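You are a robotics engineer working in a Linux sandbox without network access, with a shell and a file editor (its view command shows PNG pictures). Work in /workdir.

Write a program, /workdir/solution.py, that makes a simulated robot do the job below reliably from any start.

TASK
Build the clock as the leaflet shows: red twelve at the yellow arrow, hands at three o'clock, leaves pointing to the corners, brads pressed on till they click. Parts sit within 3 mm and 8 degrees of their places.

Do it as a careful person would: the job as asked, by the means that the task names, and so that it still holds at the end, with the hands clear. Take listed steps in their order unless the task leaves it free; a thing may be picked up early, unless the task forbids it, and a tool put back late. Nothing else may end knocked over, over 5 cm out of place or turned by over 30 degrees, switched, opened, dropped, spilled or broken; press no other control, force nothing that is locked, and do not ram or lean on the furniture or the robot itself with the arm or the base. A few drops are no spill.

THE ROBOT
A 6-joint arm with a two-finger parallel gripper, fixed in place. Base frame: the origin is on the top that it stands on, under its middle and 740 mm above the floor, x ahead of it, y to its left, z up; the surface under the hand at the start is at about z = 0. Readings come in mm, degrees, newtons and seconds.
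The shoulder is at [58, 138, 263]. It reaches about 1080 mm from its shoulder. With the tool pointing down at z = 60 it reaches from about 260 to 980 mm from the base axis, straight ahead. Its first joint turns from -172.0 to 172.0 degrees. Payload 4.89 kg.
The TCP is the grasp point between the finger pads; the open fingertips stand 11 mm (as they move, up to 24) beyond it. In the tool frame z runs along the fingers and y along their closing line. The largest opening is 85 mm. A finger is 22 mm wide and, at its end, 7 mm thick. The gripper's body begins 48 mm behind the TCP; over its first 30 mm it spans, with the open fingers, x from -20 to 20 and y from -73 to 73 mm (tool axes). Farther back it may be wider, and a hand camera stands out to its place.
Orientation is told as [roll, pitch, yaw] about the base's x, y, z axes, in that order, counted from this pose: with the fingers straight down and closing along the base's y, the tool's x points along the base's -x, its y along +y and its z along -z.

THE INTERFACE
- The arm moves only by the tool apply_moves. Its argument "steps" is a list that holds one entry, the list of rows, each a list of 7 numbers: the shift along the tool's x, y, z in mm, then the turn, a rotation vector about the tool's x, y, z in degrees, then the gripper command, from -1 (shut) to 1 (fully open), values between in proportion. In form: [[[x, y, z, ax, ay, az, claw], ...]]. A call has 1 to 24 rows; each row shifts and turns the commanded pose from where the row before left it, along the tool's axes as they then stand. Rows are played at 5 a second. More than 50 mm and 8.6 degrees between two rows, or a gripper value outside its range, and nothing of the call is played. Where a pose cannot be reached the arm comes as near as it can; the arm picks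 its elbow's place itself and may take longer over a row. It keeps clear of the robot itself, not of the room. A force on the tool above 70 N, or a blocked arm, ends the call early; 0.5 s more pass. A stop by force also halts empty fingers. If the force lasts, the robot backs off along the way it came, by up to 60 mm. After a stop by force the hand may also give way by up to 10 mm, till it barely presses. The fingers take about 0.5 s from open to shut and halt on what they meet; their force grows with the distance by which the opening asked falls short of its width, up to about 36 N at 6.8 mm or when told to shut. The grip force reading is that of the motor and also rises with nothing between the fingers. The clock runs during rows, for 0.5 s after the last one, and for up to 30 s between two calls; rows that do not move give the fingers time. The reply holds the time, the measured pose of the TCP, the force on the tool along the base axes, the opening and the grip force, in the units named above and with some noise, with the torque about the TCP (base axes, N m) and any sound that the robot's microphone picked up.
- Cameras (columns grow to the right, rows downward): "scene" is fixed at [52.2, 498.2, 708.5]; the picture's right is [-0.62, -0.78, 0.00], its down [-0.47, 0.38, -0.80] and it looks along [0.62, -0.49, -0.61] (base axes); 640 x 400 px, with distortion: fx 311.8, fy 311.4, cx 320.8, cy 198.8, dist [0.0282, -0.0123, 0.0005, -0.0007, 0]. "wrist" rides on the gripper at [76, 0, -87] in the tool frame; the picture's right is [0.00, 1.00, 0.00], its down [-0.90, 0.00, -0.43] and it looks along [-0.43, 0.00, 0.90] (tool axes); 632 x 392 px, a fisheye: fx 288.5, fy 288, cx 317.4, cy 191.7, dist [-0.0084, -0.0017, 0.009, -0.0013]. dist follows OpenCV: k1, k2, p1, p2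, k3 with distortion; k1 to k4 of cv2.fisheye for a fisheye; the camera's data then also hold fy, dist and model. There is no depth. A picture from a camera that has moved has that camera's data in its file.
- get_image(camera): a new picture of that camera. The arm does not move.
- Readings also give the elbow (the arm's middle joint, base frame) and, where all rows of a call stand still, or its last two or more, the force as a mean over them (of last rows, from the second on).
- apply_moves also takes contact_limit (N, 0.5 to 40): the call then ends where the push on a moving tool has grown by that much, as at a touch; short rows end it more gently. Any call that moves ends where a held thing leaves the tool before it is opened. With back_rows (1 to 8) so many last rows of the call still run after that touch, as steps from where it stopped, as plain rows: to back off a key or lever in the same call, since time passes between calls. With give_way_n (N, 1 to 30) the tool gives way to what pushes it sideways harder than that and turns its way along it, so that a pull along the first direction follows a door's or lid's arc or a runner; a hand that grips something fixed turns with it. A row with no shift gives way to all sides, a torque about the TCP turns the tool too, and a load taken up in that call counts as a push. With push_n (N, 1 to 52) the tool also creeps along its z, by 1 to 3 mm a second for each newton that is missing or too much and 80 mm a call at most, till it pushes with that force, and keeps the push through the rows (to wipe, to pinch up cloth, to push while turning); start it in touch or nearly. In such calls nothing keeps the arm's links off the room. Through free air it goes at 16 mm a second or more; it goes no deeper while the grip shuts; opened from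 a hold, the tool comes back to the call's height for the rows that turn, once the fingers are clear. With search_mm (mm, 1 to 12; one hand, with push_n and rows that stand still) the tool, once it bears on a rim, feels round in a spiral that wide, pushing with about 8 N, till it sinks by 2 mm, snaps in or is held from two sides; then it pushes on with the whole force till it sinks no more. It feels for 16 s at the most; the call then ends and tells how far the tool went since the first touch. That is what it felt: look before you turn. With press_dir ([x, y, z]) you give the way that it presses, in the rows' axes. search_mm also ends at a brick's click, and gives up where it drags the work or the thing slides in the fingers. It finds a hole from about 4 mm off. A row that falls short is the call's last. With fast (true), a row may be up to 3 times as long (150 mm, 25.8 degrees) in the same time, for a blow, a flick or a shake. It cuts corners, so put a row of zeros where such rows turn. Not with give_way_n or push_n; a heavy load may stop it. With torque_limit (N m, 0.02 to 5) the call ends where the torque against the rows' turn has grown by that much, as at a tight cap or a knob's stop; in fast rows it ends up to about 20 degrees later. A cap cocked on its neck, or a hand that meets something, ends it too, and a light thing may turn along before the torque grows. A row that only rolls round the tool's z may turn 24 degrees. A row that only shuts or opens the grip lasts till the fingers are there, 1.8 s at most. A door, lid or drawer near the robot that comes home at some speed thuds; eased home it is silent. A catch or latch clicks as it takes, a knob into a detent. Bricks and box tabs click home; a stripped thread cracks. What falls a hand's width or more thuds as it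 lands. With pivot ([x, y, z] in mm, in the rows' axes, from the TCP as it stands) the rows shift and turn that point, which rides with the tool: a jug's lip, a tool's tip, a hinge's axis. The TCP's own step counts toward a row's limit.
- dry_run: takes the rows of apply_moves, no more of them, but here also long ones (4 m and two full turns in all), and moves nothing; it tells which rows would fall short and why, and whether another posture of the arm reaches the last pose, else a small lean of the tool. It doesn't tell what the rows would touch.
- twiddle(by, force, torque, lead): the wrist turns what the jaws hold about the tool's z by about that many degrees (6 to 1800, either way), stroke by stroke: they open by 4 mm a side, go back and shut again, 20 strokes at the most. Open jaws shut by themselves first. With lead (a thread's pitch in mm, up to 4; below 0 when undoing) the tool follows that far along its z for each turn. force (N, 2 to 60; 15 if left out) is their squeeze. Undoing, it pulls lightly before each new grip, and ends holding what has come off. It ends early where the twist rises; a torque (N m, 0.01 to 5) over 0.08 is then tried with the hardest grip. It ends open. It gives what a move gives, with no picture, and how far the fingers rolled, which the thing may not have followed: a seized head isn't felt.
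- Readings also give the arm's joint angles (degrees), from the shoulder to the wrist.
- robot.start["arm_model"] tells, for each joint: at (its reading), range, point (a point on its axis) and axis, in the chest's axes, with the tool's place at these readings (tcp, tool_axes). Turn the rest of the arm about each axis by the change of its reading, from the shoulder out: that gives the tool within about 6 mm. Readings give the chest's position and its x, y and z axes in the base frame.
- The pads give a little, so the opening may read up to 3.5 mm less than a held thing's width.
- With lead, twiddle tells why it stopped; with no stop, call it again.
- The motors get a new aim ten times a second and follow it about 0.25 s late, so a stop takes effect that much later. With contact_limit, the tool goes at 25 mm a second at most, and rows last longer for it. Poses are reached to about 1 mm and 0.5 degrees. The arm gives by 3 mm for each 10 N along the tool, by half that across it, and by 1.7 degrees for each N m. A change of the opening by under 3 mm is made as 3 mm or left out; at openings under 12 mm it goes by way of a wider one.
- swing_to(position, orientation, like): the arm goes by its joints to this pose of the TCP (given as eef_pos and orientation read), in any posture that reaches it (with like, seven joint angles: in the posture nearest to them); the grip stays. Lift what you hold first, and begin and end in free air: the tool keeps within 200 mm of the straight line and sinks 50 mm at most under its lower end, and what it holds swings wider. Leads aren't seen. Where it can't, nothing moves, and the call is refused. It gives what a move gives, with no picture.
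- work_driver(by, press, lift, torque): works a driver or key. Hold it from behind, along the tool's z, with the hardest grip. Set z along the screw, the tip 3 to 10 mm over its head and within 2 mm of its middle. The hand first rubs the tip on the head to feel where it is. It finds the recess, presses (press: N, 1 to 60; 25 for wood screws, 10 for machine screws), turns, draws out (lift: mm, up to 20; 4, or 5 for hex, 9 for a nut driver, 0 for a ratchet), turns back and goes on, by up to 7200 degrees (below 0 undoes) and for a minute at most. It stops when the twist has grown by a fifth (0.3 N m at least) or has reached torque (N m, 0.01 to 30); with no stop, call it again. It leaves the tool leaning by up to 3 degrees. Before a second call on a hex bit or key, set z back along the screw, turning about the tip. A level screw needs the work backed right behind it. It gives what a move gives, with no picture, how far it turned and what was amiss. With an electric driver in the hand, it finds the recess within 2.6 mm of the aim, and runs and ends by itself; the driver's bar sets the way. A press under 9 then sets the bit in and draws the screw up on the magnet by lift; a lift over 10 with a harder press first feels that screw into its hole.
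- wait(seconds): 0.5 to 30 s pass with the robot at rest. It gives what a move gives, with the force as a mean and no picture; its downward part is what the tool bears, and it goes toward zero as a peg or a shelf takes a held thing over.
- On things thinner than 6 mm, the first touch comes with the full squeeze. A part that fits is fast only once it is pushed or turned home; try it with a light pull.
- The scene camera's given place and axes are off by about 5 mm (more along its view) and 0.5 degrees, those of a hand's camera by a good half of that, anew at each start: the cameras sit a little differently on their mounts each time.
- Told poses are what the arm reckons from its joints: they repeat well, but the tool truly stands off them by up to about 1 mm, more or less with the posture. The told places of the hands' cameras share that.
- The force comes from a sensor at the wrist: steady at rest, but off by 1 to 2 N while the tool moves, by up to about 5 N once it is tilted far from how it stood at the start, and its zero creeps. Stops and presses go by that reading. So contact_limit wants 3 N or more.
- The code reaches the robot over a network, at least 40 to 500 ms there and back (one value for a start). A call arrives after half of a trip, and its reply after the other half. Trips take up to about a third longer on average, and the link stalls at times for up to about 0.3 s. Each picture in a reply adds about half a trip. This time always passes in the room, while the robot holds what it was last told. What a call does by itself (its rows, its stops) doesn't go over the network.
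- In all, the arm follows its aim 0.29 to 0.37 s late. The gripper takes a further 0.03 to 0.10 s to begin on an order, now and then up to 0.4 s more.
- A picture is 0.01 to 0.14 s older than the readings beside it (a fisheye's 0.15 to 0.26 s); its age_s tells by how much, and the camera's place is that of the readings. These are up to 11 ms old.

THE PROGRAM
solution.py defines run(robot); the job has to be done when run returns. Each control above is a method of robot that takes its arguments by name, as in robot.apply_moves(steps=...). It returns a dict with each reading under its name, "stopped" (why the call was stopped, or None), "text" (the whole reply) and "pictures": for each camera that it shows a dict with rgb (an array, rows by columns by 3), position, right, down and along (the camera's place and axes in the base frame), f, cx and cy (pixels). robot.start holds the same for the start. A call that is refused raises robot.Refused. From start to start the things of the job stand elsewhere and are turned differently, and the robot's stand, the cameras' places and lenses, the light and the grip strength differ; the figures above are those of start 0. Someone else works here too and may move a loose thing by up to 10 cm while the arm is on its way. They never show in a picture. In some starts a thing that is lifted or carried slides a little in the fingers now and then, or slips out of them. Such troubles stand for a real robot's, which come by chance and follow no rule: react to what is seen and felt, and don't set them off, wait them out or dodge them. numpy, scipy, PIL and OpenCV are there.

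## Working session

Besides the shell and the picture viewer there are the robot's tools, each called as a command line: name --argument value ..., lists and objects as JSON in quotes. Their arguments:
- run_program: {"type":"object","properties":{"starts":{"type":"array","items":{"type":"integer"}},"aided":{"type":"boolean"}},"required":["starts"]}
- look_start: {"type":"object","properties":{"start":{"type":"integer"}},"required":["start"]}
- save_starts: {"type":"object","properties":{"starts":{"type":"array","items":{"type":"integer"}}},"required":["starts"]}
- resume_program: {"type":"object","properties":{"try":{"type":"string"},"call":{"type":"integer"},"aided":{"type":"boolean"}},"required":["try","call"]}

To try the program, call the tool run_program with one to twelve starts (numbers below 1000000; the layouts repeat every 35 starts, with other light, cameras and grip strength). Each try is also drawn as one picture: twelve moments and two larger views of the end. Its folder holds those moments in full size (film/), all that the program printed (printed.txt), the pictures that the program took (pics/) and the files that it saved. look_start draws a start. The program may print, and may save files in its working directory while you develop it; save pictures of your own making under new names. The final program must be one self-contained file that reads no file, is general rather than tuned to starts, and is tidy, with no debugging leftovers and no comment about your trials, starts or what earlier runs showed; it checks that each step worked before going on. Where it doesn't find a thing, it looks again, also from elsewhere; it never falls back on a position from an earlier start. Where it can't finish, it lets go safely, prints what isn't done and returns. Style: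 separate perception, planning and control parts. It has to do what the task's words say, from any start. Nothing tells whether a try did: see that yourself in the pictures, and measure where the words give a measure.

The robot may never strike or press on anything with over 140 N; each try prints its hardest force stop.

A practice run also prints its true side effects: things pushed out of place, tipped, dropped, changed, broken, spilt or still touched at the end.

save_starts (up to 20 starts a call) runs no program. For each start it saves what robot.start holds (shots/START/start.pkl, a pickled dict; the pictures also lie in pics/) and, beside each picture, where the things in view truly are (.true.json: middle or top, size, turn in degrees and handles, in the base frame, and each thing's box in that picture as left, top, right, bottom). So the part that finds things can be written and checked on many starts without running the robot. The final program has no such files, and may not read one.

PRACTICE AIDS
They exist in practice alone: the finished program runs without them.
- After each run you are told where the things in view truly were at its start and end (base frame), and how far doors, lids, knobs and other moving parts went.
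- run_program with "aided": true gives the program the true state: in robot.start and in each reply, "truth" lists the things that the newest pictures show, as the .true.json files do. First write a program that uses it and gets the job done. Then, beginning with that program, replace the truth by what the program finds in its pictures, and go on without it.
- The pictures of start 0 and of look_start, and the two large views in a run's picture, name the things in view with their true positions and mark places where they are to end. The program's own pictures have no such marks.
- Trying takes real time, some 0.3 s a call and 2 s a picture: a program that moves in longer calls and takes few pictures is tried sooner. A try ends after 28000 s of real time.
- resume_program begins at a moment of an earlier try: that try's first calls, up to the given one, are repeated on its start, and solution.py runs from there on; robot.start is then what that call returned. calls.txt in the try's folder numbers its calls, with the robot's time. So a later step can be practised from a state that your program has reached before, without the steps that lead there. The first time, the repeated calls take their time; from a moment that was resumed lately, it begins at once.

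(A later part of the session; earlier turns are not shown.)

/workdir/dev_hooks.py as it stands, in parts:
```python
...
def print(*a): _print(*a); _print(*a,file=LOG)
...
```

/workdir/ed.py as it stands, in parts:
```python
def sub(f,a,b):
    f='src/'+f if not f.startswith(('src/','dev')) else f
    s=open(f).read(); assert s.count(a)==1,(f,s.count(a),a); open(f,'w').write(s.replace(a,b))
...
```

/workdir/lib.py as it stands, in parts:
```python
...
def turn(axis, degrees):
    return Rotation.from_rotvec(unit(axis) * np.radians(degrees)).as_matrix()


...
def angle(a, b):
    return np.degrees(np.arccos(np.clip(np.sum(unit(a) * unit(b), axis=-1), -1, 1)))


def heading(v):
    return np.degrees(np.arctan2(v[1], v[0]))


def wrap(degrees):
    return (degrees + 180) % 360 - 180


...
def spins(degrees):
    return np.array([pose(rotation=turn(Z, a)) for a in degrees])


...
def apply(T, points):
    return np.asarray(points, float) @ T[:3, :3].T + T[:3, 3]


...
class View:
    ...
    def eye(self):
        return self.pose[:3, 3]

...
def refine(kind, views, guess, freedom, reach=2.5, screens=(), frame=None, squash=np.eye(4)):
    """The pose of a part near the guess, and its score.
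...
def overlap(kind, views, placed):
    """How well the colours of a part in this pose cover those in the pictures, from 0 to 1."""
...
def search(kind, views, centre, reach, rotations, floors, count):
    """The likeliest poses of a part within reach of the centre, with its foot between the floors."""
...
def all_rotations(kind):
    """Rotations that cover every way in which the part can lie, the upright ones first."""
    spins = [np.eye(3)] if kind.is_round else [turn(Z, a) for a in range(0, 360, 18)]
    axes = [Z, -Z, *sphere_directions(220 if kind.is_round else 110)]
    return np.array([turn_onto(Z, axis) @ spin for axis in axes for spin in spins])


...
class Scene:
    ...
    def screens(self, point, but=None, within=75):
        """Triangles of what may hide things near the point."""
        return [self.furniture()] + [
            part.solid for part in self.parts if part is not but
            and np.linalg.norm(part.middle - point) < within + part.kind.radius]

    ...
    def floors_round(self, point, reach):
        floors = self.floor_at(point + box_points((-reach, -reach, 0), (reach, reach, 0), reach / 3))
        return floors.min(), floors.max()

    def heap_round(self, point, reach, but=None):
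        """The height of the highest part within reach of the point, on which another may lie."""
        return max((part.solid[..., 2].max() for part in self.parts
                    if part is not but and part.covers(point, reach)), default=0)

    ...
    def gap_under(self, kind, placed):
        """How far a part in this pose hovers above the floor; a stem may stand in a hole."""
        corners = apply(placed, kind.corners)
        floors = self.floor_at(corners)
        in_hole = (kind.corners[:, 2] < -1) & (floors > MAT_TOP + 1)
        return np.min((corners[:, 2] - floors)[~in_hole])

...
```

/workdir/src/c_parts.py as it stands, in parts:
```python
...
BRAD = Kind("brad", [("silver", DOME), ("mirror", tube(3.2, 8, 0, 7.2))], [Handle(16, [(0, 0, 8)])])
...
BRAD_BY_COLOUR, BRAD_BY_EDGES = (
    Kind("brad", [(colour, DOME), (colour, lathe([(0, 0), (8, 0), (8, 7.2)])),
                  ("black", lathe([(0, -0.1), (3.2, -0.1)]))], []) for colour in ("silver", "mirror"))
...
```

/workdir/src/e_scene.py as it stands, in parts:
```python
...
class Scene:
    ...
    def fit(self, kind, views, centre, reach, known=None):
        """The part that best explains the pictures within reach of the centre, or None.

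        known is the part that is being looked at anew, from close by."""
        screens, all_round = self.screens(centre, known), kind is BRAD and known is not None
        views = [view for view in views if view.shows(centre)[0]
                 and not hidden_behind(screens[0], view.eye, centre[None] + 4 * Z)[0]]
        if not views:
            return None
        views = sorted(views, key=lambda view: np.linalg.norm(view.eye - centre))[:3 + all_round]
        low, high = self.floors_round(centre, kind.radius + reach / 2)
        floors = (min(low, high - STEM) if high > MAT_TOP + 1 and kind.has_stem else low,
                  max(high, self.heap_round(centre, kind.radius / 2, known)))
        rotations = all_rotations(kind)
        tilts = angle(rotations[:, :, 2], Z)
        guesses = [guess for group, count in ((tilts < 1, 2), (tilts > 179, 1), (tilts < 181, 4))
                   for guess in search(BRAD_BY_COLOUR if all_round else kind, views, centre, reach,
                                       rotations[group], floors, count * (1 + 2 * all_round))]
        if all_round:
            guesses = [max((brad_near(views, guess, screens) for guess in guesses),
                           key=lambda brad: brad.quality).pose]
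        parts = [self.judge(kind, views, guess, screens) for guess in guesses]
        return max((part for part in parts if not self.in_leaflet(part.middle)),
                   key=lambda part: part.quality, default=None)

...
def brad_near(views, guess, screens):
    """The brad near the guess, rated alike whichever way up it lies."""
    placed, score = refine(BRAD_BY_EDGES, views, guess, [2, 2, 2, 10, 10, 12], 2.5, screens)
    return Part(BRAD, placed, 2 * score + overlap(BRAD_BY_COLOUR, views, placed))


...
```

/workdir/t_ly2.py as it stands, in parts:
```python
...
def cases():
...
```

```bash
cd /workdir && cat src/d_sight.py
```

```text
# ======================================================================================
# Perception: pictures of the hand camera, and fitting shapes to them.
# ======================================================================================

class Camera:
    """What has been learnt about the hand camera: its true seat and how it renders the mat."""

    def __init__(self):
        self.seat = np.eye(4)
        self.mat_chroma = np.zeros(2, np.float32)


class View:
    """One picture, with the tool's pose and opening when it was taken."""

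    def __init__(self, camera, picture, tool, opening):
        axes = np.array([picture["right"], picture["down"], picture["along"]], float).T
        self.told = pose(picture["position"], Rotation.from_matrix(axes).as_matrix())
        self.camera, self.tool, self.opening, self.rgb = camera, tool, opening, picture["rgb"]
        self.focal = np.array([picture["f"], picture["fy"]])
        self.centre = np.array([picture["cx"], picture["cy"]])
        self.distortion = np.array(picture["dist"])
        self.fingers = apply(tool, hand_triangles(opening))

    @property
    def pose(self):
        return self.told @ self.camera.seat

    @property
    def eye(self):
        return self.pose[:3, 3]

    def lens(self, points):
        """The pixels of points that are given in the camera's axes."""
        radius = np.hypot(points[..., 0], points[..., 1]) + 1e-9
        off_axis = np.arctan2(radius, points[..., 2])
        bent = off_axis * np.polyval([*self.distortion[::-1], 1], off_axis ** 2)
        return points[..., :2] * (bent / radius)[..., None] * self.focal + self.centre

    def project(self, points):
        return self.lens(apply(invert(self.pose), points))

    def in_frame(self, pixels):
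        size = np.array(self.rgb.shape[1::-1])
        return (((pixels > 3) & (pixels < size - 4)).all(axis=-1)
                & (np.linalg.norm(pixels - self.centre, axis=-1) < 0.485 * size[0]))

    def shows(self, points):
        points = np.atleast_2d(points)
        return self.in_frame(self.project(points)) & ~hidden_behind(self.fingers, self.eye, points)

    @functools.lru_cache(30)
    def layer(self, name):
        """The picture as "contrast", "chroma", "open" (not covered by the hand) or a colour."""
        make = {"contrast": self._contrast, "chroma": self._chroma, "open": self._open}
        if name in make:
            return make[name]()
        likeness = self._likeness(*COLOURS[name])
        return np.maximum(likeness, self._glare()) if name in PALE_COLOURS else likeness

    def _contrast(self):
        red, green, blue = np.moveaxis(self.rgb.astype(np.float32), 2, 0)
        return np.dstack([blurred((red + green + blue) / 3, 0.5), blurred(red - green, 0.8),
                          blurred((red + green) / 2 - blue, 0.8)])

    def _chroma(self):
        red, green, blue = np.moveaxis(np.log(blurred(self.rgb.astype(np.float32), 0.8) + 6), 2, 0)
        lightness = (red + green + blue) / 3
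        usual = np.percentile(lightness[:len(lightness) * 2 // 3:4, ::4], 60)
        return np.dstack([red - green, green - blue, lightness - usual])

    def _open(self):
        rows, columns = np.indices(self.rgb.shape[:2])
        mask = self.in_frame(np.dstack([columns, rows])).astype(np.float32)
        for part in hand_boxes(self.opening):
            outline = self.project(apply(self.tool, box_points(*part, 8)))
            cv2.fillConvexPoly(mask, cv2.convexHull(outline.round().astype(np.int32)), 0)
        return mask

    def _glare(self):
        """Where the picture is too bright to tell one pale colour from another."""
        rgb = blurred(self.rgb.astype(np.float32), 0.8)
        return np.clip((rgb.max(axis=2) - 238) / 10, 0, 1) * (np.ptp(rgb, axis=2) < 32)

    def _likeness(self, chroma, along, across, lightness):
        layer, hue = self.layer("chroma"), unit(chroma).astype(np.float32)
        off = layer[..., :2] - self.camera.mat_chroma - np.float32(chroma)
        spread = (off @ hue / along) ** 2 + (off @ (hue[::-1] * np.float32((1, -1))) / across) ** 2
        inside = np.minimum(layer[..., 2] - lightness[0], lightness[1] - layer[..., 2])
        return np.clip(0.5 + inside / 0.4, 0, 1) / (1 + spread ** 3)


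def blurred(image, sigma):
    return cv2.GaussianBlur(image, (0, 0), sigma)


def sampled(image, pixels, smooth=cv2.INTER_LINEAR):
    """The image at a 2-d array of pixels."""
    return cv2.remap(image, pixels.astype(np.float32), None, smooth,
                     borderMode=cv2.BORDER_REPLICATE)


def edge_profiles(shape, colours, view, placed, screens, reach):
    """Looks across each visible edge of a shape, placed in the camera's axes, for a contrast.

    Gives the edge points, their pixels, normals and weights, and for each of them the offsets
    and strengths of the contrasts found, or None if nothing of the shape shows."""
    index, contour = shape.visible_edges(np.linalg.inv(placed)[:3, 3])
    pixels = view.lens(apply(placed, shape.points[index]))
    seen = view.in_frame(pixels) & ~hidden_behind(
        np.concatenate([view.fingers, *screens]), view.eye,
        apply(view.pose @ placed, shape.points[index]))
    if not seen.any():
        return None
    index, contour, pixels = index[seen], contour[seen], pixels[seen]
    points = shape.points[index]
    along, inward = (10 * (view.lens(apply(placed, points + 0.1 * direction[index])) - pixels)
                     for direction in (shape.tangents, shape.inward))
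    weights = np.minimum(np.linalg.norm(along, axis=1) * shape.lengths[index] / 3, 1)
    along = unit(along)
    normals = along[:, ::-1] * (1, -1)
    normals *= np.where(np.sum(normals * inward, axis=1) > 0, -1, 1)[:, None]
    offsets = np.arange(-np.ceil(reach) - 2, np.ceil(reach) + 2.1, 0.5)
    lines = pixels[:, None] + offsets[:, None] * normals[:, None]
    profile = sum(sampled(view.layer("contrast"), lines + k * along[:, None], cv2.INTER_CUBIC)
                  for k in (-1, 0, 1)) / 3
    slope = np.linalg.norm(profile[:, 4:-2] - profile[:, 2:-4], axis=2)
    before, here, after = slope[:, :-2], slope[:, 1:-1], slope[:, 2:]
    peak = (here > before) & (here >= after)
    exact = offsets[4:-4] + 0.25 * peak * (before - after) / np.minimum(before - 2 * here + after, -1e-6)
    faint = 1.6 if "wood" in colours else 3.0    # wood may lie on the wooden table
    strength = peak * (here ** 2 / (here ** 2 + faint ** 2)) ** 2
    for colour in set(colours):
        own = (np.array(colours) == colour)[shape.piece[index]]
        if own.any():
            likeness = sampled(view.layer(colour), lines[own])
            inside, outside = likeness[:, :-8], likeness[:, 8:] * (colour != "wood")
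            strength[own] *= np.where(contour[own, None], (0.15 + 0.85 * inside) * (1 - 0.6 * outside),
                                      0.1 + 0.6 * np.maximum(inside, outside))
    return points, pixels, normals, weights, exact, strength


def align(shape, views, place, freedom, widths, colours=(), screens=()):
    """Fits a shape's edges to the pictures; gives the best parameters and a score up to 1.

    place(parameters, view) is the shape's pose in the camera's axes, freedom tells how far
    each parameter may be from zero, and widths (mm) how far from each edge to look, by rounds."""
    freedom = np.asarray(freedom, float)
    free, values, score = np.flatnonzero(freedom), np.zeros(len(freedom)), 0.0
    for width in widths:
        found = []
        for view in views:
            placed = place(values, view)
            spread = np.hypot(0.7, width * view.focal[0] / np.linalg.norm(placed[:3, 3]))
            profiles = edge_profiles(shape, colours, view, placed, screens, 2.5 * spread)
            if profiles is not None:
                points, pixels, normals, weights, offsets, strength = profiles
                moved = [view.lens(apply(place(values + step, view), points)) - pixels
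                         for step in 1e-3 * np.eye(len(values))[free]]
                slopes = 1e3 * np.sum(np.array(moved) * normals, axis=2).T
                found.append((slopes / spread, weights, offsets / spread, strength))
        if not found:
            return values, 0.0
        change = np.zeros(len(free))
        for _ in range(5):
            normal = np.diag(freedom[free] ** -2)
            pull, support = -normal @ values[free], 0.0
            for slopes, weights, offsets, strength in found:
                votes = strength * np.exp(-0.5 * (offsets - (slopes @ change)[:, None]) ** 2)
                total = votes.sum(axis=1)
                trust = weights / (total + 0.2)
                normal = normal + slopes.T @ (slopes * (trust * total)[:, None])
                pull = pull + slopes.T @ (trust * np.sum(votes * offsets, axis=1))
                support += weights @ votes.max(axis=1)
            change = np.linalg.solve(normal, pull)
        values[free] += change
        score = support / (sum(entry[1].sum() for entry in found) + 2)
    return values, score


def refine(kind, views, guess, freedom, reach=2.5, screens=(), frame=None, squash=np.eye(4)):
    """The pose of a part near the guess, and its score.

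    freedom (mm and degrees) is along and about the axes of the frame, or else about the base's
    axes through the part's middle. squash is how the jaws deform the part."""
    frame = pose(apply(guess, kind.middle)) if frame is None else frame
    within = invert(frame) @ guess

    def moved(values):
        return frame @ nudged(np.eye(4), values) @ within

    widths = [w for w in (4, 2.5, 1.6, 1.0, 0.6) if kind.slack < w <= reach] + [kind.slack] * 2
    values, score = align(kind.shape, views,
                          lambda values, view: invert(view.pose) @ squash @ moved(values),
                          freedom, widths, kind.colours, screens)
    placed = moved(values)
    if kind.is_round:
        placed[:3, :3] = turn_onto(guess[:3, 2], placed[:3, 2]) @ guess[:3, :3]
    return placed, score


def stem_end(view, placed):
    """Where the end of a part's stem shows, at the expected distance, and how well it matches."""
    cell, end = 0.2, apply(placed, -STEM * Z)
    sight = unit(end - view.eye)
    right = unit(np.cross(sight, placed[:3, 2]))
    axes, window, anchor = np.array([right, np.cross(sight, right)]), (9, 8), np.array([5, 3.6])
    grid = np.dstack(np.meshgrid(*(np.arange(-half, half + cell / 2, cell) for half in window)))
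    rgb = sampled(view.rgb.astype(np.float32), view.project(end + grid @ axes), cv2.INTER_CUBIC)
    green = np.maximum(rgb @ np.float32((-2, 3, -1)), -45)    # brass and grey look alike in this
    outline = ((apply(placed, stem().reshape(-1, 3)) - end) @ axes.T + anchor) / cell
    template = cv2.fillConvexPoly(np.zeros((37, 51), np.float32),
                                  cv2.convexHull((16 * outline).astype(np.int32)), 1, shift=4)
    _, score, _, at = cv2.minMaxLoc(
        cv2.matchTemplate(green, blurred(template, 2.5), cv2.TM_CCOEFF_NORMED))
    return end + (np.array(at) * cell + anchor - window) @ axes, score


def overlap(kind, views, placed):
    """How well the colours of a part in this pose cover those in the pictures, from 0 to 1."""
    colours = sorted(set(kind.colours) - {"mirror"})
    paint = np.array([1 + (colours + ["mirror"]).index(colour) for colour in kind.colours])[kind.shape.owner]
    triangles = apply(placed, kind.shape.triangles)
    common, either = np.zeros(len(colours)), np.full(len(colours), 30.0)
    for view in views:
        middle = apply(placed, kind.middle)
        half = int(1.35 * kind.radius * view.focal[0] / np.linalg.norm(middle - view.eye))
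        corner = view.project(middle).round() - half
        corners = (16 * (view.project(triangles) - corner)).astype(np.int32)
        canvas = np.zeros((2 * half + 1,) * 2, np.uint8)
        for k in np.argsort(-np.linalg.norm(triangles.mean(axis=1) - view.eye, axis=1)):
            cv2.fillConvexPoly(canvas, corners[k], int(paint[k]), shift=4)
        pixels = corner + np.dstack(np.indices(canvas.shape)[::-1])
        near = ndimage.distance_transform_edt(canvas == 0) < 8 * half / kind.radius
        counted = near * (canvas <= len(colours)) * sampled(view.layer("open"), pixels)
        for k, colour in enumerate(colours):
            drawn, seen = counted * (canvas == k + 1), counted * sampled(view.layer(colour), pixels)
            common[k] += np.minimum(drawn, seen).sum()
            either[k] += np.maximum(drawn, seen).sum()
    weights = np.sqrt(either)
    return weights @ (common / either) / weights.sum()


def edge_field(contrast, sigma):
    """Edge directions as doubled angles, so that the two ways across an edge count alike."""
    dy, dx = np.gradient(contrast, axis=(0, 1))
    xx, yy, xy = (np.sum(a * b, axis=2) for a, b in ((dx, dx), (dy, dy), (dx, dy)))
    field = np.dstack([xx - yy, 2 * xy]) / (xx + yy + 3.0 ** 2)[..., None]
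    return blurred(field, sigma) * sigma * 1.2


def fields_at(view, pixels, colours, sigma):
    """Edge directions and the slopes of the colours, two channels each, on a grid of pixels."""
    fields = [edge_field(sampled(view.layer("contrast"), pixels), sigma)]
    for colour in colours:
        dy, dx = np.gradient(blurred(sampled(view.layer(colour), pixels), 1.3 * sigma))
        fields.append(-3.2 * sigma * np.dstack([dx, dy]))
    return np.dstack(fields) * sampled(view.layer("open"), pixels)[..., None]


def edge_channels(along, inward, contour):
    """What edges that run in these directions give in the channels of fields_at."""
    normals = unit(along[:, 1::-1] * (1, -1))
    normals *= np.where(np.sum(normals * inward[:, :2], axis=1) > 0, -1, 1)[:, None]
    return np.stack([normals[:, 0] ** 2 - normals[:, 1] ** 2, 2 * normals.prod(axis=1),
                     normals[:, 0] * contour, normals[:, 1] * contour])


def outline_templates(kind, rotations, sight, cell, half):
    """For each rotation of the part, a sparse row that weighs the fields round its middle."""
    shape, colours, side = kind.shape, sorted(set(kind.colours)), 2 * half + 1
    outlines = [shape.edges_from(-sight @ rotation) for rotation in rotations]
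    owner = np.concatenate([np.full(len(index), k) for k, (index, _) in enumerate(outlines)])
    index, contour = (np.concatenate(column) for column in zip(*outlines))
    turned = (turn_onto(Z, sight).T @ rotations)[owner]
    points, along, inward = (np.einsum("nij,nj->ni", turned, v[index]) for v in (
        shape.points - kind.middle, shape.tangents, shape.inward))
    depth = np.linalg.norm(sight)
    spots = np.clip((points[:, :2] * depth / (depth + points[:, 2:]) / cell).round() + half,
                    0, side - 1).astype(int)
    weights = np.linalg.norm(along[:, :2], axis=1) * shape.lengths[index] * np.where(contour, 1, 0.5)
    weights /= np.bincount(owner, weights)[owner]
    own = 2 + 2 * np.array([colours.index(c) for c in kind.colours])[shape.piece[index]]
    channels = np.stack([0 * own, 0 * own + 1, own, own + 1])
    values = weights * edge_channels(along, inward, contour)
    columns = (channels * side + spots[:, 1]) * side + spots[:, 0]
    return sparse.csr_matrix((values.ravel(), (np.tile(owner, 4), columns.ravel())),
                             (len(rotations), (2 + 2 * len(colours)) * side ** 2), np.float32)


def match_table(kind, view, centre, rotations, reach):
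    """How well the part, in each rotation, matches a picture when shifted across the sight.

    Gives the table (rotation, row, column) and the matrix that turns a shift into a cell."""
    cell, stride = 0.75 * max(1, kind.radius / 40), 2
    sight = centre - view.eye
    across = turn_onto(Z, sight)[:, :2]
    shifts, half = int(reach / cell / stride) + 1, int(1.15 * kind.radius / cell) + 2
    ticks = np.arange(-half - shifts * stride, half + shifts * stride + 1) * cell
    pixels = view.project(centre + np.dstack(np.meshgrid(ticks, ticks)) @ across.T)
    fields = fields_at(view, pixels, sorted(set(kind.colours)), (1.0 + kind.slack) / 0.75)
    windows = np.lib.stride_tricks.sliding_window_view(fields, (2 * half + 1,) * 2, axis=(0, 1))
    templates = sparse.vstack([outline_templates(kind, batch, sight, cell, half)
                               for batch in batches(rotations, 200)])
    used = np.unique(templates.indices)
    templates, spots = templates[:, used], np.unravel_index(used, windows.shape[2:])
    table = [templates @ np.moveaxis(row, 0, -1)[spots] for row in windows[::stride, ::stride]]
    return np.stack(table, axis=1), across / (cell * stride)


def search(kind, views, centre, reach, rotations, floors, count):
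    """The likeliest poses of a part within reach of the centre, with its foot between the floors."""
    ticks = np.arange(-reach, reach + 0.1, 1.5)
    depths = -np.min((kind.corners - kind.middle) @ rotations[:, 2].T, axis=0)
    heights = np.arange(floors[0] + depths.min() - 1, floors[1] + depths.max() + 1.1, 2.0)
    centre = np.array([*centre[:2], heights.mean()])
    level = np.stack(np.meshgrid(ticks, ticks, [0]), axis=-1).reshape(-1, 3)
    offsets = level + (heights - centre[2])[:, None, None] * Z
    lookups = []
    for view in views:
        sight = centre - view.eye
        flat = offsets / (1 + offsets @ sight / (sight @ sight))[..., None]
        widest = np.abs(flat @ turn_onto(Z, sight)[:, :2]).max()
        table, to_cell = match_table(kind, view, centre, rotations, widest)
        cells = (flat @ to_cell).round().astype(int) + table.shape[1] // 2
        lookups.append((table.reshape(len(table), -1), cells @ (1, table.shape[1])))
    scores, places = np.full(len(rotations), -9.0), np.zeros((len(rotations), 3))
    for k, height in enumerate(heights):
        total = sum(table[:, cells[k]] for table, cells in lookups)
        foot = height - depths
        better = (foot > floors[0] - 2) & (foot < floors[1] + 2) & (total.max(axis=1) > scores)
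        scores[better] = total.max(axis=1)[better]
        places[better] = centre + offsets[k, total.argmax(axis=1)[better]]
    poses = []
    for k in np.argsort(-scores):
        T = pose(places[k], rotations[k]) @ pose(-kind.middle)
        if all(misturn(kind, T, other) > 28 for other in poses):
            poses.append(T)
            if len(poses) == count:
                break
    return poses


def misturn(kind, A, B):
    """The angle between two poses of a part, as far as it shows in the part's outline."""
    if kind.is_round:
        return angle(A[:3, 2], B[:3, 2])
    return np.linalg.norm(turn_between(A, B))


def all_rotations(kind):
    """Rotations that cover every way in which the part can lie, the upright ones first."""
    spins = [np.eye(3)] if kind.is_round else [turn(Z, a) for a in range(0, 360, 18)]
    axes = [Z, -Z, *sphere_directions(220 if kind.is_round else 110)]
    return np.array([turn_onto(Z, axis) @ spin for axis in axes for spin in spins])


class Plan:
    """A level grid on which pictures are laid out as seen from above."""

    def __init__(self, centre, reach, cell, height):
        ticks = np.arange(-reach, reach + cell / 2, cell)
        x, y = np.meshgrid(centre[0] + ticks, centre[1] + ticks)
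        self.cell, self.points = cell, np.dstack([x, y, np.full_like(x, height)])

    def fields(self, view, colours, sigma):
        return fields_at(view, view.project(self.points), colours, sigma)

    def mosaic(self, views, colours, sigma):
        covers = sum(sampled(view.layer("open"), view.project(self.points)) for view in views)
        return sum(self.fields(view, colours, sigma) for view in views) / (covers[..., None] + 0.3)

    def template(self, shape, yaws, middle=(0, 0, 0)):
        """A shape's edges from above, averaged over the yaws, in the channels of fields_at."""
        index, contour = shape.visible_edges(middle + 1e4 * Z)
        half = int(np.linalg.norm((shape.points - middle)[:, :2], axis=1).max() / self.cell) + 1
        template = np.zeros((2 * half + 1, 2 * half + 1, 4), np.float32)
        for yaw in yaws:
            points, along, inward = (v[index] @ turn(Z, yaw).T for v in (
                shape.points - middle, shape.tangents, shape.inward))
            weights = np.linalg.norm(along[:, :2], axis=1) * shape.lengths[index]
            column, row = (points[:, :2] / self.cell).round().astype(int).T + half
            np.add.at(template, (row, column),
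                      (edge_channels(along, inward, contour) * weights / weights.sum()).T)
        return template / len(yaws)

    @staticmethod
    def match(fields, template):
        return sum(cv2.filter2D(fields[..., k], -1, template[..., k], borderType=cv2.BORDER_CONSTANT)
                   for k in range(fields.shape[2]))

    def best_places(self, fields, shape, yaws, count):
        """The level poses in which the shape matches the fields best."""
        places = []
        for yaw in yaws:
            _, score, _, (column, row) = cv2.minMaxLoc(self.match(fields, self.template(shape, [yaw])))
            places.append((score, pose(self.points[row, column], turn(Z, yaw))))
        return [T for _, T in sorted(places, key=lambda place: -place[0])[:count]]

    def peaks(self, scores, spacing, least):
        size = int(spacing / self.cell) * 2 + 1
        top = (scores == cv2.dilate(scores, np.ones((size, size), np.uint8))) & (scores > least)
        return scores[top], self.points[top]


def settle(shape, views, guess, freedom, widths, colours=(), screens=()):
    """The pose of a piece of the workplace near the guess, and its score."""
    values, score = align(shape, views, lambda values, view: invert(view.pose) @ nudged(guess, values),
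                          freedom, widths, colours, screens)
    return nudged(guess, values), score
```

```bash
cd /workdir && cat t_ly2.py; echo ------; cat t_ly3.py; echo ------; cat t_ly4.py; echo -----; grep -n "BRAD" src/c_parts.py; sed -n '/^class Kind/,/^RING/p' src/c_parts.py
```

```text
from t_drop import *
import sys
LY={'35.0':((507,284,8),54),'36.2':((546,246,8),106),'38.1':((487,85,28),-165),'38.3':((578,78,28),-178),'38.4':((642,-12,8),168),'42.0':((555,314,8),-116)}
UP={'35.1':(537,166,28),'36.3':(630,33,8),'40.0':(628,188,8),'42.2':(494,-118,8),'43.4':(533,-68,8)}
DN={'35.3':(428,29,28),'36.0':(574,285,8),'38.2':(718,283,8),'40.1':(383,99,28),'42.3':(485,122,28),'43.0':(590,319,8),'43.3':(548,91,28),'40.4':(507,-134,8)}
NO={'36.3':(694,9,0),'40.3':(338,127,8),'38.3':(493,87,28),'35.1':(506,240,8)}
def cases():
    for name,S,far,near,t,spot in drops():
        for tag,D in (('ly',LY),('up',UP),('dn',DN),('no',NO)):
            if name in D:
                c,az=D[name] if tag=='ly' else (D[name],0)
                c=np.array(c,float); yield tag,name,S,[v for v in near if v.shows(c+7*Z)[0]],c,az
    S,V=run_data('050_start85',473)
    yield 'ly','85a',S,[V[563],V[567]],np.array((603.5,129,8)),80
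    yield 'ly','85b',S,[V[626],V[629],V[632],V[636]],np.array((397,110,36.)),88
    yield 'dn','85c',S,[V[528],V[531],V[539],V[542]],np.array((565,114,28.)),0
    S,V=run_data('050_start85',1040); S.parts=[p for p in S.parts if p.seat]
    yield 'no','85d',S,[V[1017],V[1020],V[1034],V[1039]],np.array((557,-127,0.)),0
if __name__=='__main__':
    dome=lathe([(0, 7.2), (8.1, 7.2), (7.6, 9.2), (6.4, 10.8), (4.2, 11.7), (0, 12)])
    col=sys.argv[1]
    L=Kind('l',[(col,dome),(col,lathe([(0,0),(8,0),(8,7.2)])),('black',lathe([(0,-.1),(3.2,-.1)]))],[])
    for tag,name,S,vs,c,az in sorted(cases(),key=lambda c:c[0]):
        screens=S.screens(c); fl=c[2]; row=[]
        for pair in ([0,1],[1,2],[2,3],[3,0]) if len(vs)==4 else [[0,1]]:
            w=[vs[k] for k in pair]; res=[]
            for rot,n in (([turn(Z,a)@turn(Y,88) for a in range(0,360,10)],4),([np.eye(3)],1),([turn(Y,180)],1)):
                for g in search(L,w,c,7,np.array(rot),(fl,fl),n):
                    g[2,3]+=fl-apply(g,L.corners)[:,2].min()
                    pl,sc=refine(L,w,g,[2,2,.5,0,0,12] if n>1 else [2,2,.5,0,0,0],2.5,screens); res.append((sc,overlap(L,w,pl),pl))
            res.sort(key=lambda r:-r[0]); s,o,p=res[0]; t=angle(p[:3,2],Z)
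            got='up' if t<20 else 'dn' if t>140 else 'ly'
            ok=got==tag and (tag!='ly' or abs(wrap(heading(p[:3,2])-az))<15)
            row.append(f"{'ok' if ok else got+'%+d'%wrap(heading(p[:3,2])-az)} {s:.2f}/{o:.2f}/{res[1][0]:.2f}")
        print(tag,name,' | '.join(row),flush=True)
------
from t_ly2 import *
dome=lathe([(0, 7.2), (8.1, 7.2), (7.6, 9.2), (6.4, 10.8), (4.2, 11.7), (0, 12)])
L,M=(Kind('l',[(col,dome),(col,lathe([(0,0),(8,0),(8,7.2)])),('black',lathe([(0,-.1),(3.2,-.1)]))],[]) for col in ('silver','mirror'))
ims=[]
for k,(tag,name,S,vs,c,az) in enumerate(sorted(cases(),key=lambda c:c[0])):
    if k%2!=int(sys.argv[1]): continue
    screens=S.screens(c); fl=c[2]; row=[]
    for K in (L,M):
        res=[]
        for rot,n in (([turn(Z,a)@turn(Y,t) for a in range(0,360,10) for t in (88,)],6),([np.eye(3)],1),([turn(Y,180)],1),([turn(Z,a)@turn(Y,t) for a in range(0,360,20) for t in (65,155)],3)):
            for g in search(K,vs,c,7,np.array(rot),(fl,fl+2),n):
                pl,sc=refine(K,vs,g,[2,2,1,5,5,12] if n>1 else [2,2,1,0,0,0],2.5,screens); res.append((sc,overlap(L,vs,pl),pl))
        res.sort(key=lambda r:-r[0]); s,o,p=res[0]; t=angle(p[:3,2],Z)
        other=max([r[0] for r in res if angle(r[2][:3,2],p[:3,2])>35],default=0)
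        row.append(f"t{t:.0f} {wrap(heading(p[:3,2])-az):+.0f} gap {apply(p,L.corners)[:,2].min()-fl:.1f} {s:.2f}/{other:.2f} o{o:.2f} raw {overlap(BRAD,vs,pose(apply(p,L.middle)-6*Z)):.2f}")
    print(tag,name,' | '.join(row),apply(invert(S.leaflet),apply(p,L.middle)-6*Z)@turn(X,90-LEAFLET_LEAN) if tag=='no' else '',flush=True)
    if tag=='no' or name in('85c','38.1','85a'): ims+=[lab(crop(v,c+7*Z,36,158,[(L,p)]),name if v is vs[0] else '') for v in (vs*4)[:4]]
pickle.dump(ims,open(f'/tmp/i{sys.argv[1]}.pkl','wb'))
------
from t_ly2 import *
ims=[]
for k,(tag,name,S,vs,c,az) in enumerate(sorted(cases(),key=lambda c:c[0])):
    if k%2!=int(sys.argv[1]): continue
    t0=time.time(); p=Part(BRAD,pose(c+(2,-3,1)),0); S.parts.append(p)
    f=S.refit(p,vs,8); t1=time.time()-t0
    print(tag,name,f and f"t{f.tilt:.0f} {wrap(heading(f.pose[:3,2])-az):+.0f} q{f.quality:.2f} gap {S.gap_under(BRAD,f.pose):.1f} {(f.middle-c).round(1)}",'%.0fs'%t1,end=' ')
    S.parts.remove(p); f=S.fit(BRAD,vs[:2],c+7*Z,11)
    print('| coarse',f and f"t{f.tilt:.0f} q{f.quality:.2f} {(f.middle-c).round(1)}",flush=True)
-----
142:BRAD = Kind("brad", [("silver", DOME), ("mirror", tube(3.2, 8, 0, 7.2))], [Handle(16, [(0, 0, 8)])])
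144:BRAD_BY_COLOUR, BRAD_BY_EDGES = (
151:         WHITE_GEAR, MINUTE_HAND, HOUR_HAND, BOBBIN, BRAD]
202:    on_post("brad of the teal gear", BRAD, "teal", 13),
203:    on_post("brad of the gold gear", BRAD, "gold", 13),
204:    on_post("brad of the white gear", BRAD, "white", 26),
205:    on_post("brad of the orange gear", BRAD, "orange", 26),
206:    on_post("brad of the hands", BRAD, "arbor", 29.5),
class Kind:
    """A kind of part: the coloured pieces that one sees, and the solid that one can touch.

    slack is how far the part's true outline may stray from that of its pieces, lying_tilt its tilt
    when it lies loose, and spot the radius of the patch of colour by which it is first noticed."""

    def __init__(self, name, pieces, handles, solid=None, middle=None, is_round=True, slack=0.3,
                 lying_tilt=0, is_soft=False, spot=None):
        self.name, self.handles, self.is_round, self.slack = name, handles, is_round, slack
        self.lying_tilt, self.is_soft, self.spot = lying_tilt, is_soft, spot
        self.colours = [colour for colour, _ in pieces]
        self.shape = Shape([triangles for _, triangles in pieces])
        self.solid = self.shape.triangles if solid is None else np.concatenate(solid)
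        self.corners = np.unique(self.solid.reshape(-1, 3).round(2), axis=0)
        self.has_stem = self.corners[:, 2].min() < -1
        low, high = self.shape.vertices.min(axis=0), self.shape.vertices.max(axis=0)
        self.middle = (low + high) / 2 if middle is None else np.array(middle, float)
        self.radius = np.linalg.norm(self.shape.vertices - self.middle, axis=1).max()

    def squeezes(self, width):
        """The openings to ask for in turn, to hold the part where it is this wide: a soft one gently."""
        if not self.is_soft:
            return [(width - 8) * (width > 22)]
        return width * np.array([0.91, 0.84, 0.765] if width > 30 else [0.68])


def gear(colour, inner, root, tip):
    pieces = [tube(inner, root, 0, 3.8, 36), lathe([(tip, 0), (tip, 3.8)], 36), tube(BORE, 7.8, 0, 12)]
    return Kind(f"{colour} gear", [(colour, piece) for piece in pieces],
                [Handle(16, [(0, 4, 12)]), Handle(2 * tip, [(0, 0, 4)], awkward=6)],
                [rod(tip, 0, 4), rod(8, 0, 12)], slack=0.4, spot=tip - 1.5)


def clock_hand(name, length, half_width, widest_at):
    outline = [(2.25, 6), (half_width, widest_at), (0, length), (-half_width, widest_at),
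               (-2.25, 6)]
    blade_in_sight = Handle(14, [(0, 0, 9)], (255, 270, 285))
    return Kind(name, [("black", tube(BORE, 6.85, 0, 8.7)), ("black", prism(outline, 0.5, 2.2))],
                [blade_in_sight, Handle(14, [(0, 0, 9)], awkward=2)], middle=(0, 0, 4.5),
                is_round=False, spot=7)


def stem():
    return lathe([(0, -STEM), (1.5, -STEM), (3, 3 - STEM), (3, 0.5)], 12)


def flower(colour):
    head = lathe([(0, 6.2), (8.5, 6.2), (17.8, 10.7), (17.8, 11.7), (16, 15.2), (2.5, 19.5),
                  (0, 19.5)], 21)
    return Kind(f"{colour} flower",
                [(colour, head), ("green", stem()), ("green", rod(6, 0.5, 6.2, 16))],
                [Handle(35, [(0, 6, 18)])], [stem(), rod(6, 0, 6, 12), rod(17.5, 6, 18)],
                (0, 0, 8), slack=1.0, lying_tilt=54)


def sprig():
    def blade(direction, length, half_width, heights):
        along = np.array([0.2, 0.4, 0.6, 0.8, 1, 0.8, 0.6, 0.4, 0.2])
        across = np.array([0.45, 0.66, 1, 0.85, 0, -0.85, -1, -0.66, -0.45])
        arch = np.polyval(np.polyfit((0.2, 0.6, 1), heights, 2), along)
        corners = np.stack([half_width * across, length * along, arch], axis=1)
        return "green", sheet(corners) @ turn(Z, direction).T

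    def span(side):
        """The grip from the back of the hub to the rim of the fan."""
        across, along, _ = turn(Z, -side) @ fan
        return Handle(along + 26, [(0, 0, 9.5), (across, 4, 12)], [side], (along + 6) / 2,
                      6 + (side / 40) ** 2)

    hub, fan = lathe([(0, 0), (8, 0), (8, 11), (0, 14)]), np.array([0, 19, 0])
    blades = [blade(-1.5, 36, 6.55, (7, 9, 7)), blade(31.5, 28, 7, (6, 7.5, 8)),
              blade(-34.5, 28, 7, (6, 7.5, 8))]
    return Kind("leaf sprig", [("green", hub), ("green", stem()), *blades],
                [Handle(16, [(0, 0, 13)]), *map(span, (-42, -28, -14, 14, 28, 42)),
                 Handle(2 * STEM, [(0, -2, 2)], (0, 180), awkward=8, endways=True),
                 Handle(6, [(0, -11, -2)], awkward=8),
                 Handle(3, [(0, -27, -19)], [0], 8.5, awkward=12, endways=True)],
                [stem(), rod(8, 0, 14), rod(17, 7, 10, at=fan)], (0, 9, 4), is_round=False, slack=0.6,
                lying_tilt=90, is_soft=True, spot=12)


RING = Kind("dial ring", [("cream", tube(43.5, 62, 0, 8, 72))],
```

```bash
cd /workdir && sed -n 136,152p src/c_parts.py && cat > t_ly5.py <<'EOF'
from t_ly2 import *
for k,(tag,name,S,vs,c,az) in enumerate(sorted(cases(),key=lambda c:c[0])):
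    if k%2!=int(sys.argv[1]) or tag!='ly': continue
    centre=c+(2,-3,7); screens=S.screens(c); reach=8
    low,high=S.floors_round(centre,BRAD.radius+reach/2)
    floors=(low,max(high,S.heap_round(centre,BRAD.radius/2,None)))
    print(tag,name,floors)
    for nm,rot,n in (('ly',[turn(Z,a)@turn(Y,88) for a in range(0,360,10)],6),('up',[np.eye(3)],1),('dn',[turn(Y,180)],1),('any',all_rotations(BRAD),6)):
        res=[]
        for K in (BRAD_BY_COLOUR,BRAD_BY_EDGES):
          for g in search(K,vs,centre,reach,np.array(rot),floors,n):
            pl,sc=refine(BRAD_BY_EDGES,vs,g,[2,2,1,5,5,12],2.5,screens); o=overlap(BRAD_BY_COLOUR,vs,pl)
            res.append((2*sc+o,sc,o,pl,K is BRAD_BY_EDGES))
        res.sort(key=lambda r:-r[0])
        print('   ',nm,' | '.join(f"{'E' if e else 'C'} t{angle(p[:3,2],Z):.0f} {wrap(heading(p[:3,2])-az):+.0f} s{s:.2f} o{o:.2f} g{S.gap_under(BRAD,p):.1f} d{np.linalg.norm((apply(p,BRAD.middle)-c)[:2]):.0f}" for q,s,o,p,e in res[:4]),flush=True)
EOF
./build.sh; export OMP_NUM_THREADS=1; (python3 t_ly5.py 0 > /tmp/a0 2>&1 & python3 t_ly5.py 1 > /tmp/a1 2>&1; wait); cat /tmp/a0 /tmp/a1
```

```text
TEAL_GEAR, GOLD_GEAR = gear("teal", 16.3, 20.7, 23.8), gear("gold", 20.2, 24.6, 27.7)
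WHITE_GEAR, ORANGE_GEAR = gear("white", 12.1, 16.7, 19.8), gear("orange", 21.1, 25.5, 28.6)
HOUR_HAND = clock_hand("hour hand", 34, 5.3, 23.5)
MINUTE_HAND = clock_hand("minute hand", 53, 3.7, 38)
CLOCK_HANDS = (HOUR_HAND, MINUTE_HAND)
DOME = lathe([(0, 7.2), (8.1, 7.2), (7.6, 9.2), (6.4, 10.8), (4.2, 11.7), (0, 12)])
BRAD = Kind("brad", [("silver", DOME), ("mirror", tube(3.2, 8, 0, 7.2))], [Handle(16, [(0, 0, 8)])])
# A brad that may lie any way up: as it is sought by its colour, and as it is fitted by its edges.
BRAD_BY_COLOUR, BRAD_BY_EDGES = (
    Kind("brad", [(colour, DOME), (colour, lathe([(0, 0), (8, 0), (8, 7.2)])),
                  ("black", lathe([(0, -0.1), (3.2, -0.1)]))], []) for colour in ("silver", "mirror"))
BLUE_FLOWER, RED_FLOWER, YELLOW_FLOWER = flower("blue"), flower("red"), flower("yellow")
SPRIG = sprig()
# The most striking kinds come first, so that duller ones are not sought where they lie.
KINDS = [RING, ORANGE_GEAR, GOLD_GEAR, TEAL_GEAR, BLUE_FLOWER, RED_FLOWER, YELLOW_FLOWER, SPRIG,
         WHITE_GEAR, MINUTE_HAND, HOUR_HAND, BOBBIN, BRAD]

ly 36.2 (np.float64(8.0), np.float64(8.0))
    ly C t90 +0 s0.32 o0.39 g-0.0 d2 | E t90 +0 s0.32 o0.39 g-0.0 d2 | C t101 -178 s0.23 o0.33 g-0.3 d2 | E t101 -178 s0.23 o0.33 g-0.3 d2
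    up C t10 -38 s0.17 o0.35 g1.3 d0 | E t10 -38 s0.17 o0.35 g1.3 d0
    dn C t166 +120 s0.21 o0.31 g-0.4 d1 | E t167 +124 s0.20 o0.31 g-0.5 d1
    any C t137 -27 s0.19 o0.36 g-1.1 d1 | E t165 +123 s0.21 o0.31 g-0.5 d1 | E t30 -58 s0.19 o0.36 g-0.7 d1 | C t28 -66 s0.18 o0.35 g-0.8 d0
ly 38.3 (np.float64(8.0), np.float64(27.712359660445962))
    ly C t85 -0 s0.26 o0.31 g-0.6 d1 | E t85 -0 s0.26 o0.31 g-0.6 d1 | C t93 -180 s0.26 o0.25 g-0.9 d5 | E t93 -180 s0.26 o0.25 g-0.9 d5
    up C t4 +115 s0.15 o0.28 g1.5 d1 | E t4 +115 s0.15 o0.28 g1.5 d1
    dn C t178 -154 s0.14 o0.26 g3.4 d3 | E t178 -154 s0.14 o0.26 g3.4 d3
    any C t5 -140 s0.16 o0.29 g2.0 d1 | E t49 +2 s0.17 o0.26 g-1.6 d2 | C t35 +9 s0.15 o0.29 g1.1 d2 | E t35 +9 s0.15 o0.29 g1.1 d2
ly 42.0 (np.float64(8.0), np.float64(8.0))
    ly E t87 +0 s0.31 o0.40 g-1.1 d1 | C t87 +0 s0.31 o0.40 g-1.0 d1 | C t95 -180 s0.26 o0.35 g-1.6 d6 | E t95 -180 s0.26 o0.35 g-1.6 d6
    up C t2 +48 s0.18 o0.37 g1.8 d3 | E t2 +48 s0.18 o0.37 g1.8 d3
    dn C t173 -139 s0.15 o0.33 g-1.7 d4 | E t173 -139 s0.15 o0.33 g-1.7 d4
    any C t96 -180 s0.26 o0.35 g-1.5 d6 | C t110 -179 s0.23 o0.35 g-1.3 d4 | C t36 -42 s0.17 o0.38 g-1.3 d3 | E t4 +67 s0.18 o0.37 g1.3 d3
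ly 85b (np.float64(27.85517606998684), np.float64(36.90690503602193))
    ly C t88 -0 s0.31 o0.24 g0.2 d1 | C t88 -1 s0.31 o0.24 g-0.1 d1 | E t88 -1 s0.31 o0.24 g-0.1 d1 | E t103 +173 s0.25 o0.24 g0.4 d3
    up C t16 -137 s0.23 o0.24 g-1.6 d1 | E t16 -137 s0.23 o0.24 g-1.6 d1
    dn E t174 +64 s0.22 o0.19 g-1.6 d1 | C t173 +75 s0.22 o0.19 g-1.8 d1
    any E t32 -141 s0.25 o0.25 g-3.2 d0 | E t35 -117 s0.24 o0.25 g-1.2 d2 | C t34 -129 s0.24 o0.26 g-1.7 d1 | C t16 -118 s0.24 o0.24 g-1.1 d1
ly 35.0 (np.float64(8.0), np.float64(8.0))
    ly C t92 +0 s0.24 o0.41 g-0.0 d1 | E t93 +0 s0.24 o0.40 g-0.1 d1 | E t90 -178 s0.20 o0.30 g-0.3 d4 | C t90 -178 s0.20 o0.30 g-0.3 d4
    up C t10 -158 s0.14 o0.35 g0.1 d1 | E t10 -158 s0.14 o0.35 g0.1 d1
    dn C t175 +158 s0.15 o0.33 g0.3 d0 | E t175 +158 s0.15 o0.33 g0.3 d0
    any C t42 -57 s0.15 o0.38 g-0.6 d1 | C t39 +18 s0.15 o0.37 g-1.0 d0 | E t144 -102 s0.17 o0.33 g-0.4 d1 | C t145 -101 s0.17 o0.33 g-0.5 d1
ly 38.1 (np.float64(27.712359660445962), np.float64(34.71235966044596))
    ly C t71 +4 s0.31 o0.27 g-2.5 d1 | E t71 +4 s0.31 o0.27 g-2.5 d1 | C t71 +4 s0.31 o0.27 g-2.3 d1 | E t71 +4 s0.31 o0.27 g-2.3 d1
    up C t11 +23 s0.20 o0.24 g2.0 d0 | E t11 +23 s0.20 o0.24 g2.0 d0
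    dn E t174 -146 s0.19 o0.22 g-4.0 d0 | C t171 -90 s0.19 o0.22 g-2.7 d0
    any C t18 +4 s0.20 o0.24 g1.0 d0 | E t18 +4 s0.20 o0.24 g1.0 d0 | C t136 -175 s0.20 o0.23 g1.2 d1 | E t135 -175 s0.19 o0.23 g0.9 d1
ly 38.4 (np.float64(0.0), np.float64(8.0))
    ly C t91 +0 s0.32 o0.24 g-1.0 d0 | E t91 +0 s0.32 o0.24 g-1.0 d0 | C t89 +180 s0.26 o0.18 g-1.1 d5 | E t89 +180 s0.26 o0.18 g-1.1 d5
    up C t9 +97 s0.18 o0.22 g1.2 d2 | E t9 +97 s0.18 o0.22 g1.2 d2
    dn C t173 -93 s0.20 o0.21 g-1.1 d1 | E t172 -87 s0.20 o0.21 g-1.2 d1
    any C t147 -13 s0.19 o0.22 g-1.4 d1 | E t11 +138 s0.19 o0.22 g0.8 d2 | C t12 +94 s0.19 o0.22 g0.9 d2 | E t12 +94 s0.19 o0.22 g0.9 d2
ly 85a (np.float64(8.0), np.float64(8.0))
    ly C t90 +23 s0.30 o0.30 g-0.2 d2 | E t85 +14 s0.20 o0.29 g-1.6 d5 | C t84 +137 s0.17 o0.26 g0.3 d5 | E t84 +137 s0.17 o0.26 g0.3 d5
    up C t7 +43 s0.13 o0.26 g-1.8 d4 | E t7 +43 s0.13 o0.26 g-1.8 d4
    dn C t176 +94 s0.17 o0.26 g2.1 d1 | E t179 -67 s0.15 o0.23 g1.2 d4
    any C t32 -46 s0.17 o0.28 g-1.1 d1 | C t131 -76 s0.17 o0.27 g-1.0 d2 | E t33 -51 s0.16 o0.28 g-1.1 d1 | C t77 +131 s0.18 o0.24 g2.4 d3
```

```bash
cd /workdir && cat > /tmp/e.py <<'EOF'
from ed import sub
sub('src/e_scene.py','''        rotations = all_rotations(kind)
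        tilts = angle(rotations[:, :, 2], Z)
        guesses = [guess for group, count in ((tilts < 1, 2), (tilts > 179, 1), (tilts < 181, 4))
                   for guess in search(BRAD_BY_COLOUR if all_round else kind, views, centre, reach,
                                       rotations[group], floors, count * (1 + 2 * all_round))]
        if all_round:
            guesses = [max((brad_near(views, guess, screens) for guess in guesses),
                           key=lambda brad: brad.quality).pose]
''','''        rotations = all_rotations(kind)
        tilts = angle(rotations[:, :, 2], Z)
        groups = [(rotations[tilts < 1], 2), (rotations[tilts > 179], 1), (rotations, 4)]
        if all_round:
            groups.append((spins(range(0, 360, 10))[:, :3, :3] @ turn(Y, 88), 6))
        guesses = [guess for group, count in groups for guess in search(
            BRAD_BY_COLOUR if all_round else kind, views, centre, reach, group, floors, count)]
        if all_round:
            guesses = [max((brad_near(views, guess, screens) for guess in guesses),
                           key=lambda brad: brad.quality).pose]
''')
sub('src/e_scene.py','[2, 2, 2, 10, 10, 12], 2.5, screens)','[2, 2, 1, 5, 5, 12], 2.5, screens)')
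EOF
PYTHONPATH=. python3 /tmp/e.py; ./build.sh; export OMP_NUM_THREADS=1; (python3 t_ly4.py 0 > /tmp/a0 2>&1 & python3 t_ly4.py 1 > /tmp/a1 2>&1; wait); cat /tmp/a0 /tmp/a1 | sort
```

```text
dn 35.3 t180 -25 q0.91 gap 0.2 [0.3 0.1 6.5] 1s | coarse t0 q1.30 [ 0.   0.6 10.1]
dn 36.0 t179 -56 q1.10 gap 0.4 [ 0.3 -0.2  6.4] 1s | coarse t178 q1.20 [0.2 0.1 6.3]
dn 38.2 t177 -72 q0.98 gap -0.2 [-0.1 -0.1  5.8] 1s | coarse t178 q0.90 [-0.4 -0.2  5.9]
dn 40.1 t179 +17 q1.03 gap 0.2 [0.1 0.4 5.9] 1s | coarse t0 q1.26 [0.1 0.5 9.9]
dn 40.4 t179 +20 q1.09 gap -0.1 [-0.5  0.2  5.9] 1s | coarse t179 q1.13 [-0.4  0.3  5.3]
dn 42.3 t178 +33 q0.92 gap -0.0 [-0.2  0.2  5.7] 1s | coarse t0 q1.17 [-0.2  0.3  9.9]
dn 43.0 t179 -80 q1.05 gap 0.8 [-0.4 -0.3  6.8] 1s | coarse t179 q1.11 [-0.5 -0.2  6.8]
dn 43.3 t179 -0 q0.86 gap -0.1 [-0.  -0.4  6.7] 1s | coarse t0 q1.20 [-0.1 -0.3 10.6]
dn 85c t151 -84 q1.00 gap -0.5 [ 1.4 -2.2  6.7] 2s | coarse t36 q1.27 [ 0.8 -0.4 10.3]
ly 35.0 t93 +0 q0.89 gap -0.0 [0.7 0.8 8.2] 1s | coarse t0 q0.82 [-0.1  0.1  8.3]
ly 36.2 t90 +0 q1.02 gap -0.1 [-1.   1.6  8.1] 1s | coarse t0 q0.93 [0.2 0.7 8. ]
ly 38.1 t69 +4 q0.87 gap -2.1 [-1.4 -0.1  9. ] 1s | coarse t13 q0.91 [0.1 0.9 9.2]
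ly 38.3 t85 -0 q0.83 gap -0.6 [-0.5  0.1  7.6] 7s | coarse t0 q0.94 [1.6 0.4 8.4]
ly 38.4 t91 +0 q0.88 gap -1.0 [-0.1 -0.   7.1] 1s | coarse t11 q0.76 [ 1.7 -0.1  7.9]
ly 42.0 t87 +0 q1.01 gap -1.1 [1.2 0.7 7.2] 2s | coarse t0 q0.99 [2.3 2.1 8. ]
ly 85a t90 +22 q0.90 gap -0.2 [0.4 1.8 7.9] 1s | coarse t0 q0.80 [-0.1 -0.2  9.4]
ly 85b t88 -1 q0.87 gap -0.0 [1.  0.  7.1] 2s | coarse t0 q0.67 [-0.2 -0.4  5.5]
no 35.1 t0 +0 q1.18 gap -0.0 [ 31.1 -73.5  26.2] 4s | coarse None
no 36.3 t0 +0 q1.15 gap 0.2 [-64.6  23.4  14.2] 4s | coarse None
no 38.3 t68 -161 q0.88 gap -1.8 [-7.2 -1.8  9. ] 1s | coarse t22 q0.86 [-6.4 -2.4 11.9]
no 40.3 t91 +11 q0.98 gap -0.9 [-5.9 -2.2  7.3] 1s | coarse t24 q0.93 [-7.3 -1.6  6.6]
no 85d t93 -112 q0.16 gap 4.3 [-72.6  -1.2  20.5] 5s | coarse None
up 35.1 t0 +0 q1.18 gap -0.0 [0.1 0.5 6.2] 1s | coarse t0 q1.22 [0.2 0.6 5.8]
up 36.3 t0 +0 q1.15 gap 0.2 [-0.6 -0.6  6.2] 1s | coarse t0 q1.18 [-0.8 -0.6  6.3]
up 40.0 t0 +0 q1.23 gap 0.0 [-0.4  0.2  6. ] 1s | coarse t0 q1.23 [-0.4  0.2  6. ]
up 42.2 t0 +0 q1.14 gap -0.2 [ 0.1 -0.3  5.8] 2s | coarse t0 q1.13 [ 0.  -0.2  5.6]
up 43.4 t0 -0 q1.10 gap 0.7 [-0.2 -0.2  6.7] 1s | coarse t0 q1.14 [-0.4 -0.1  6.7]
```

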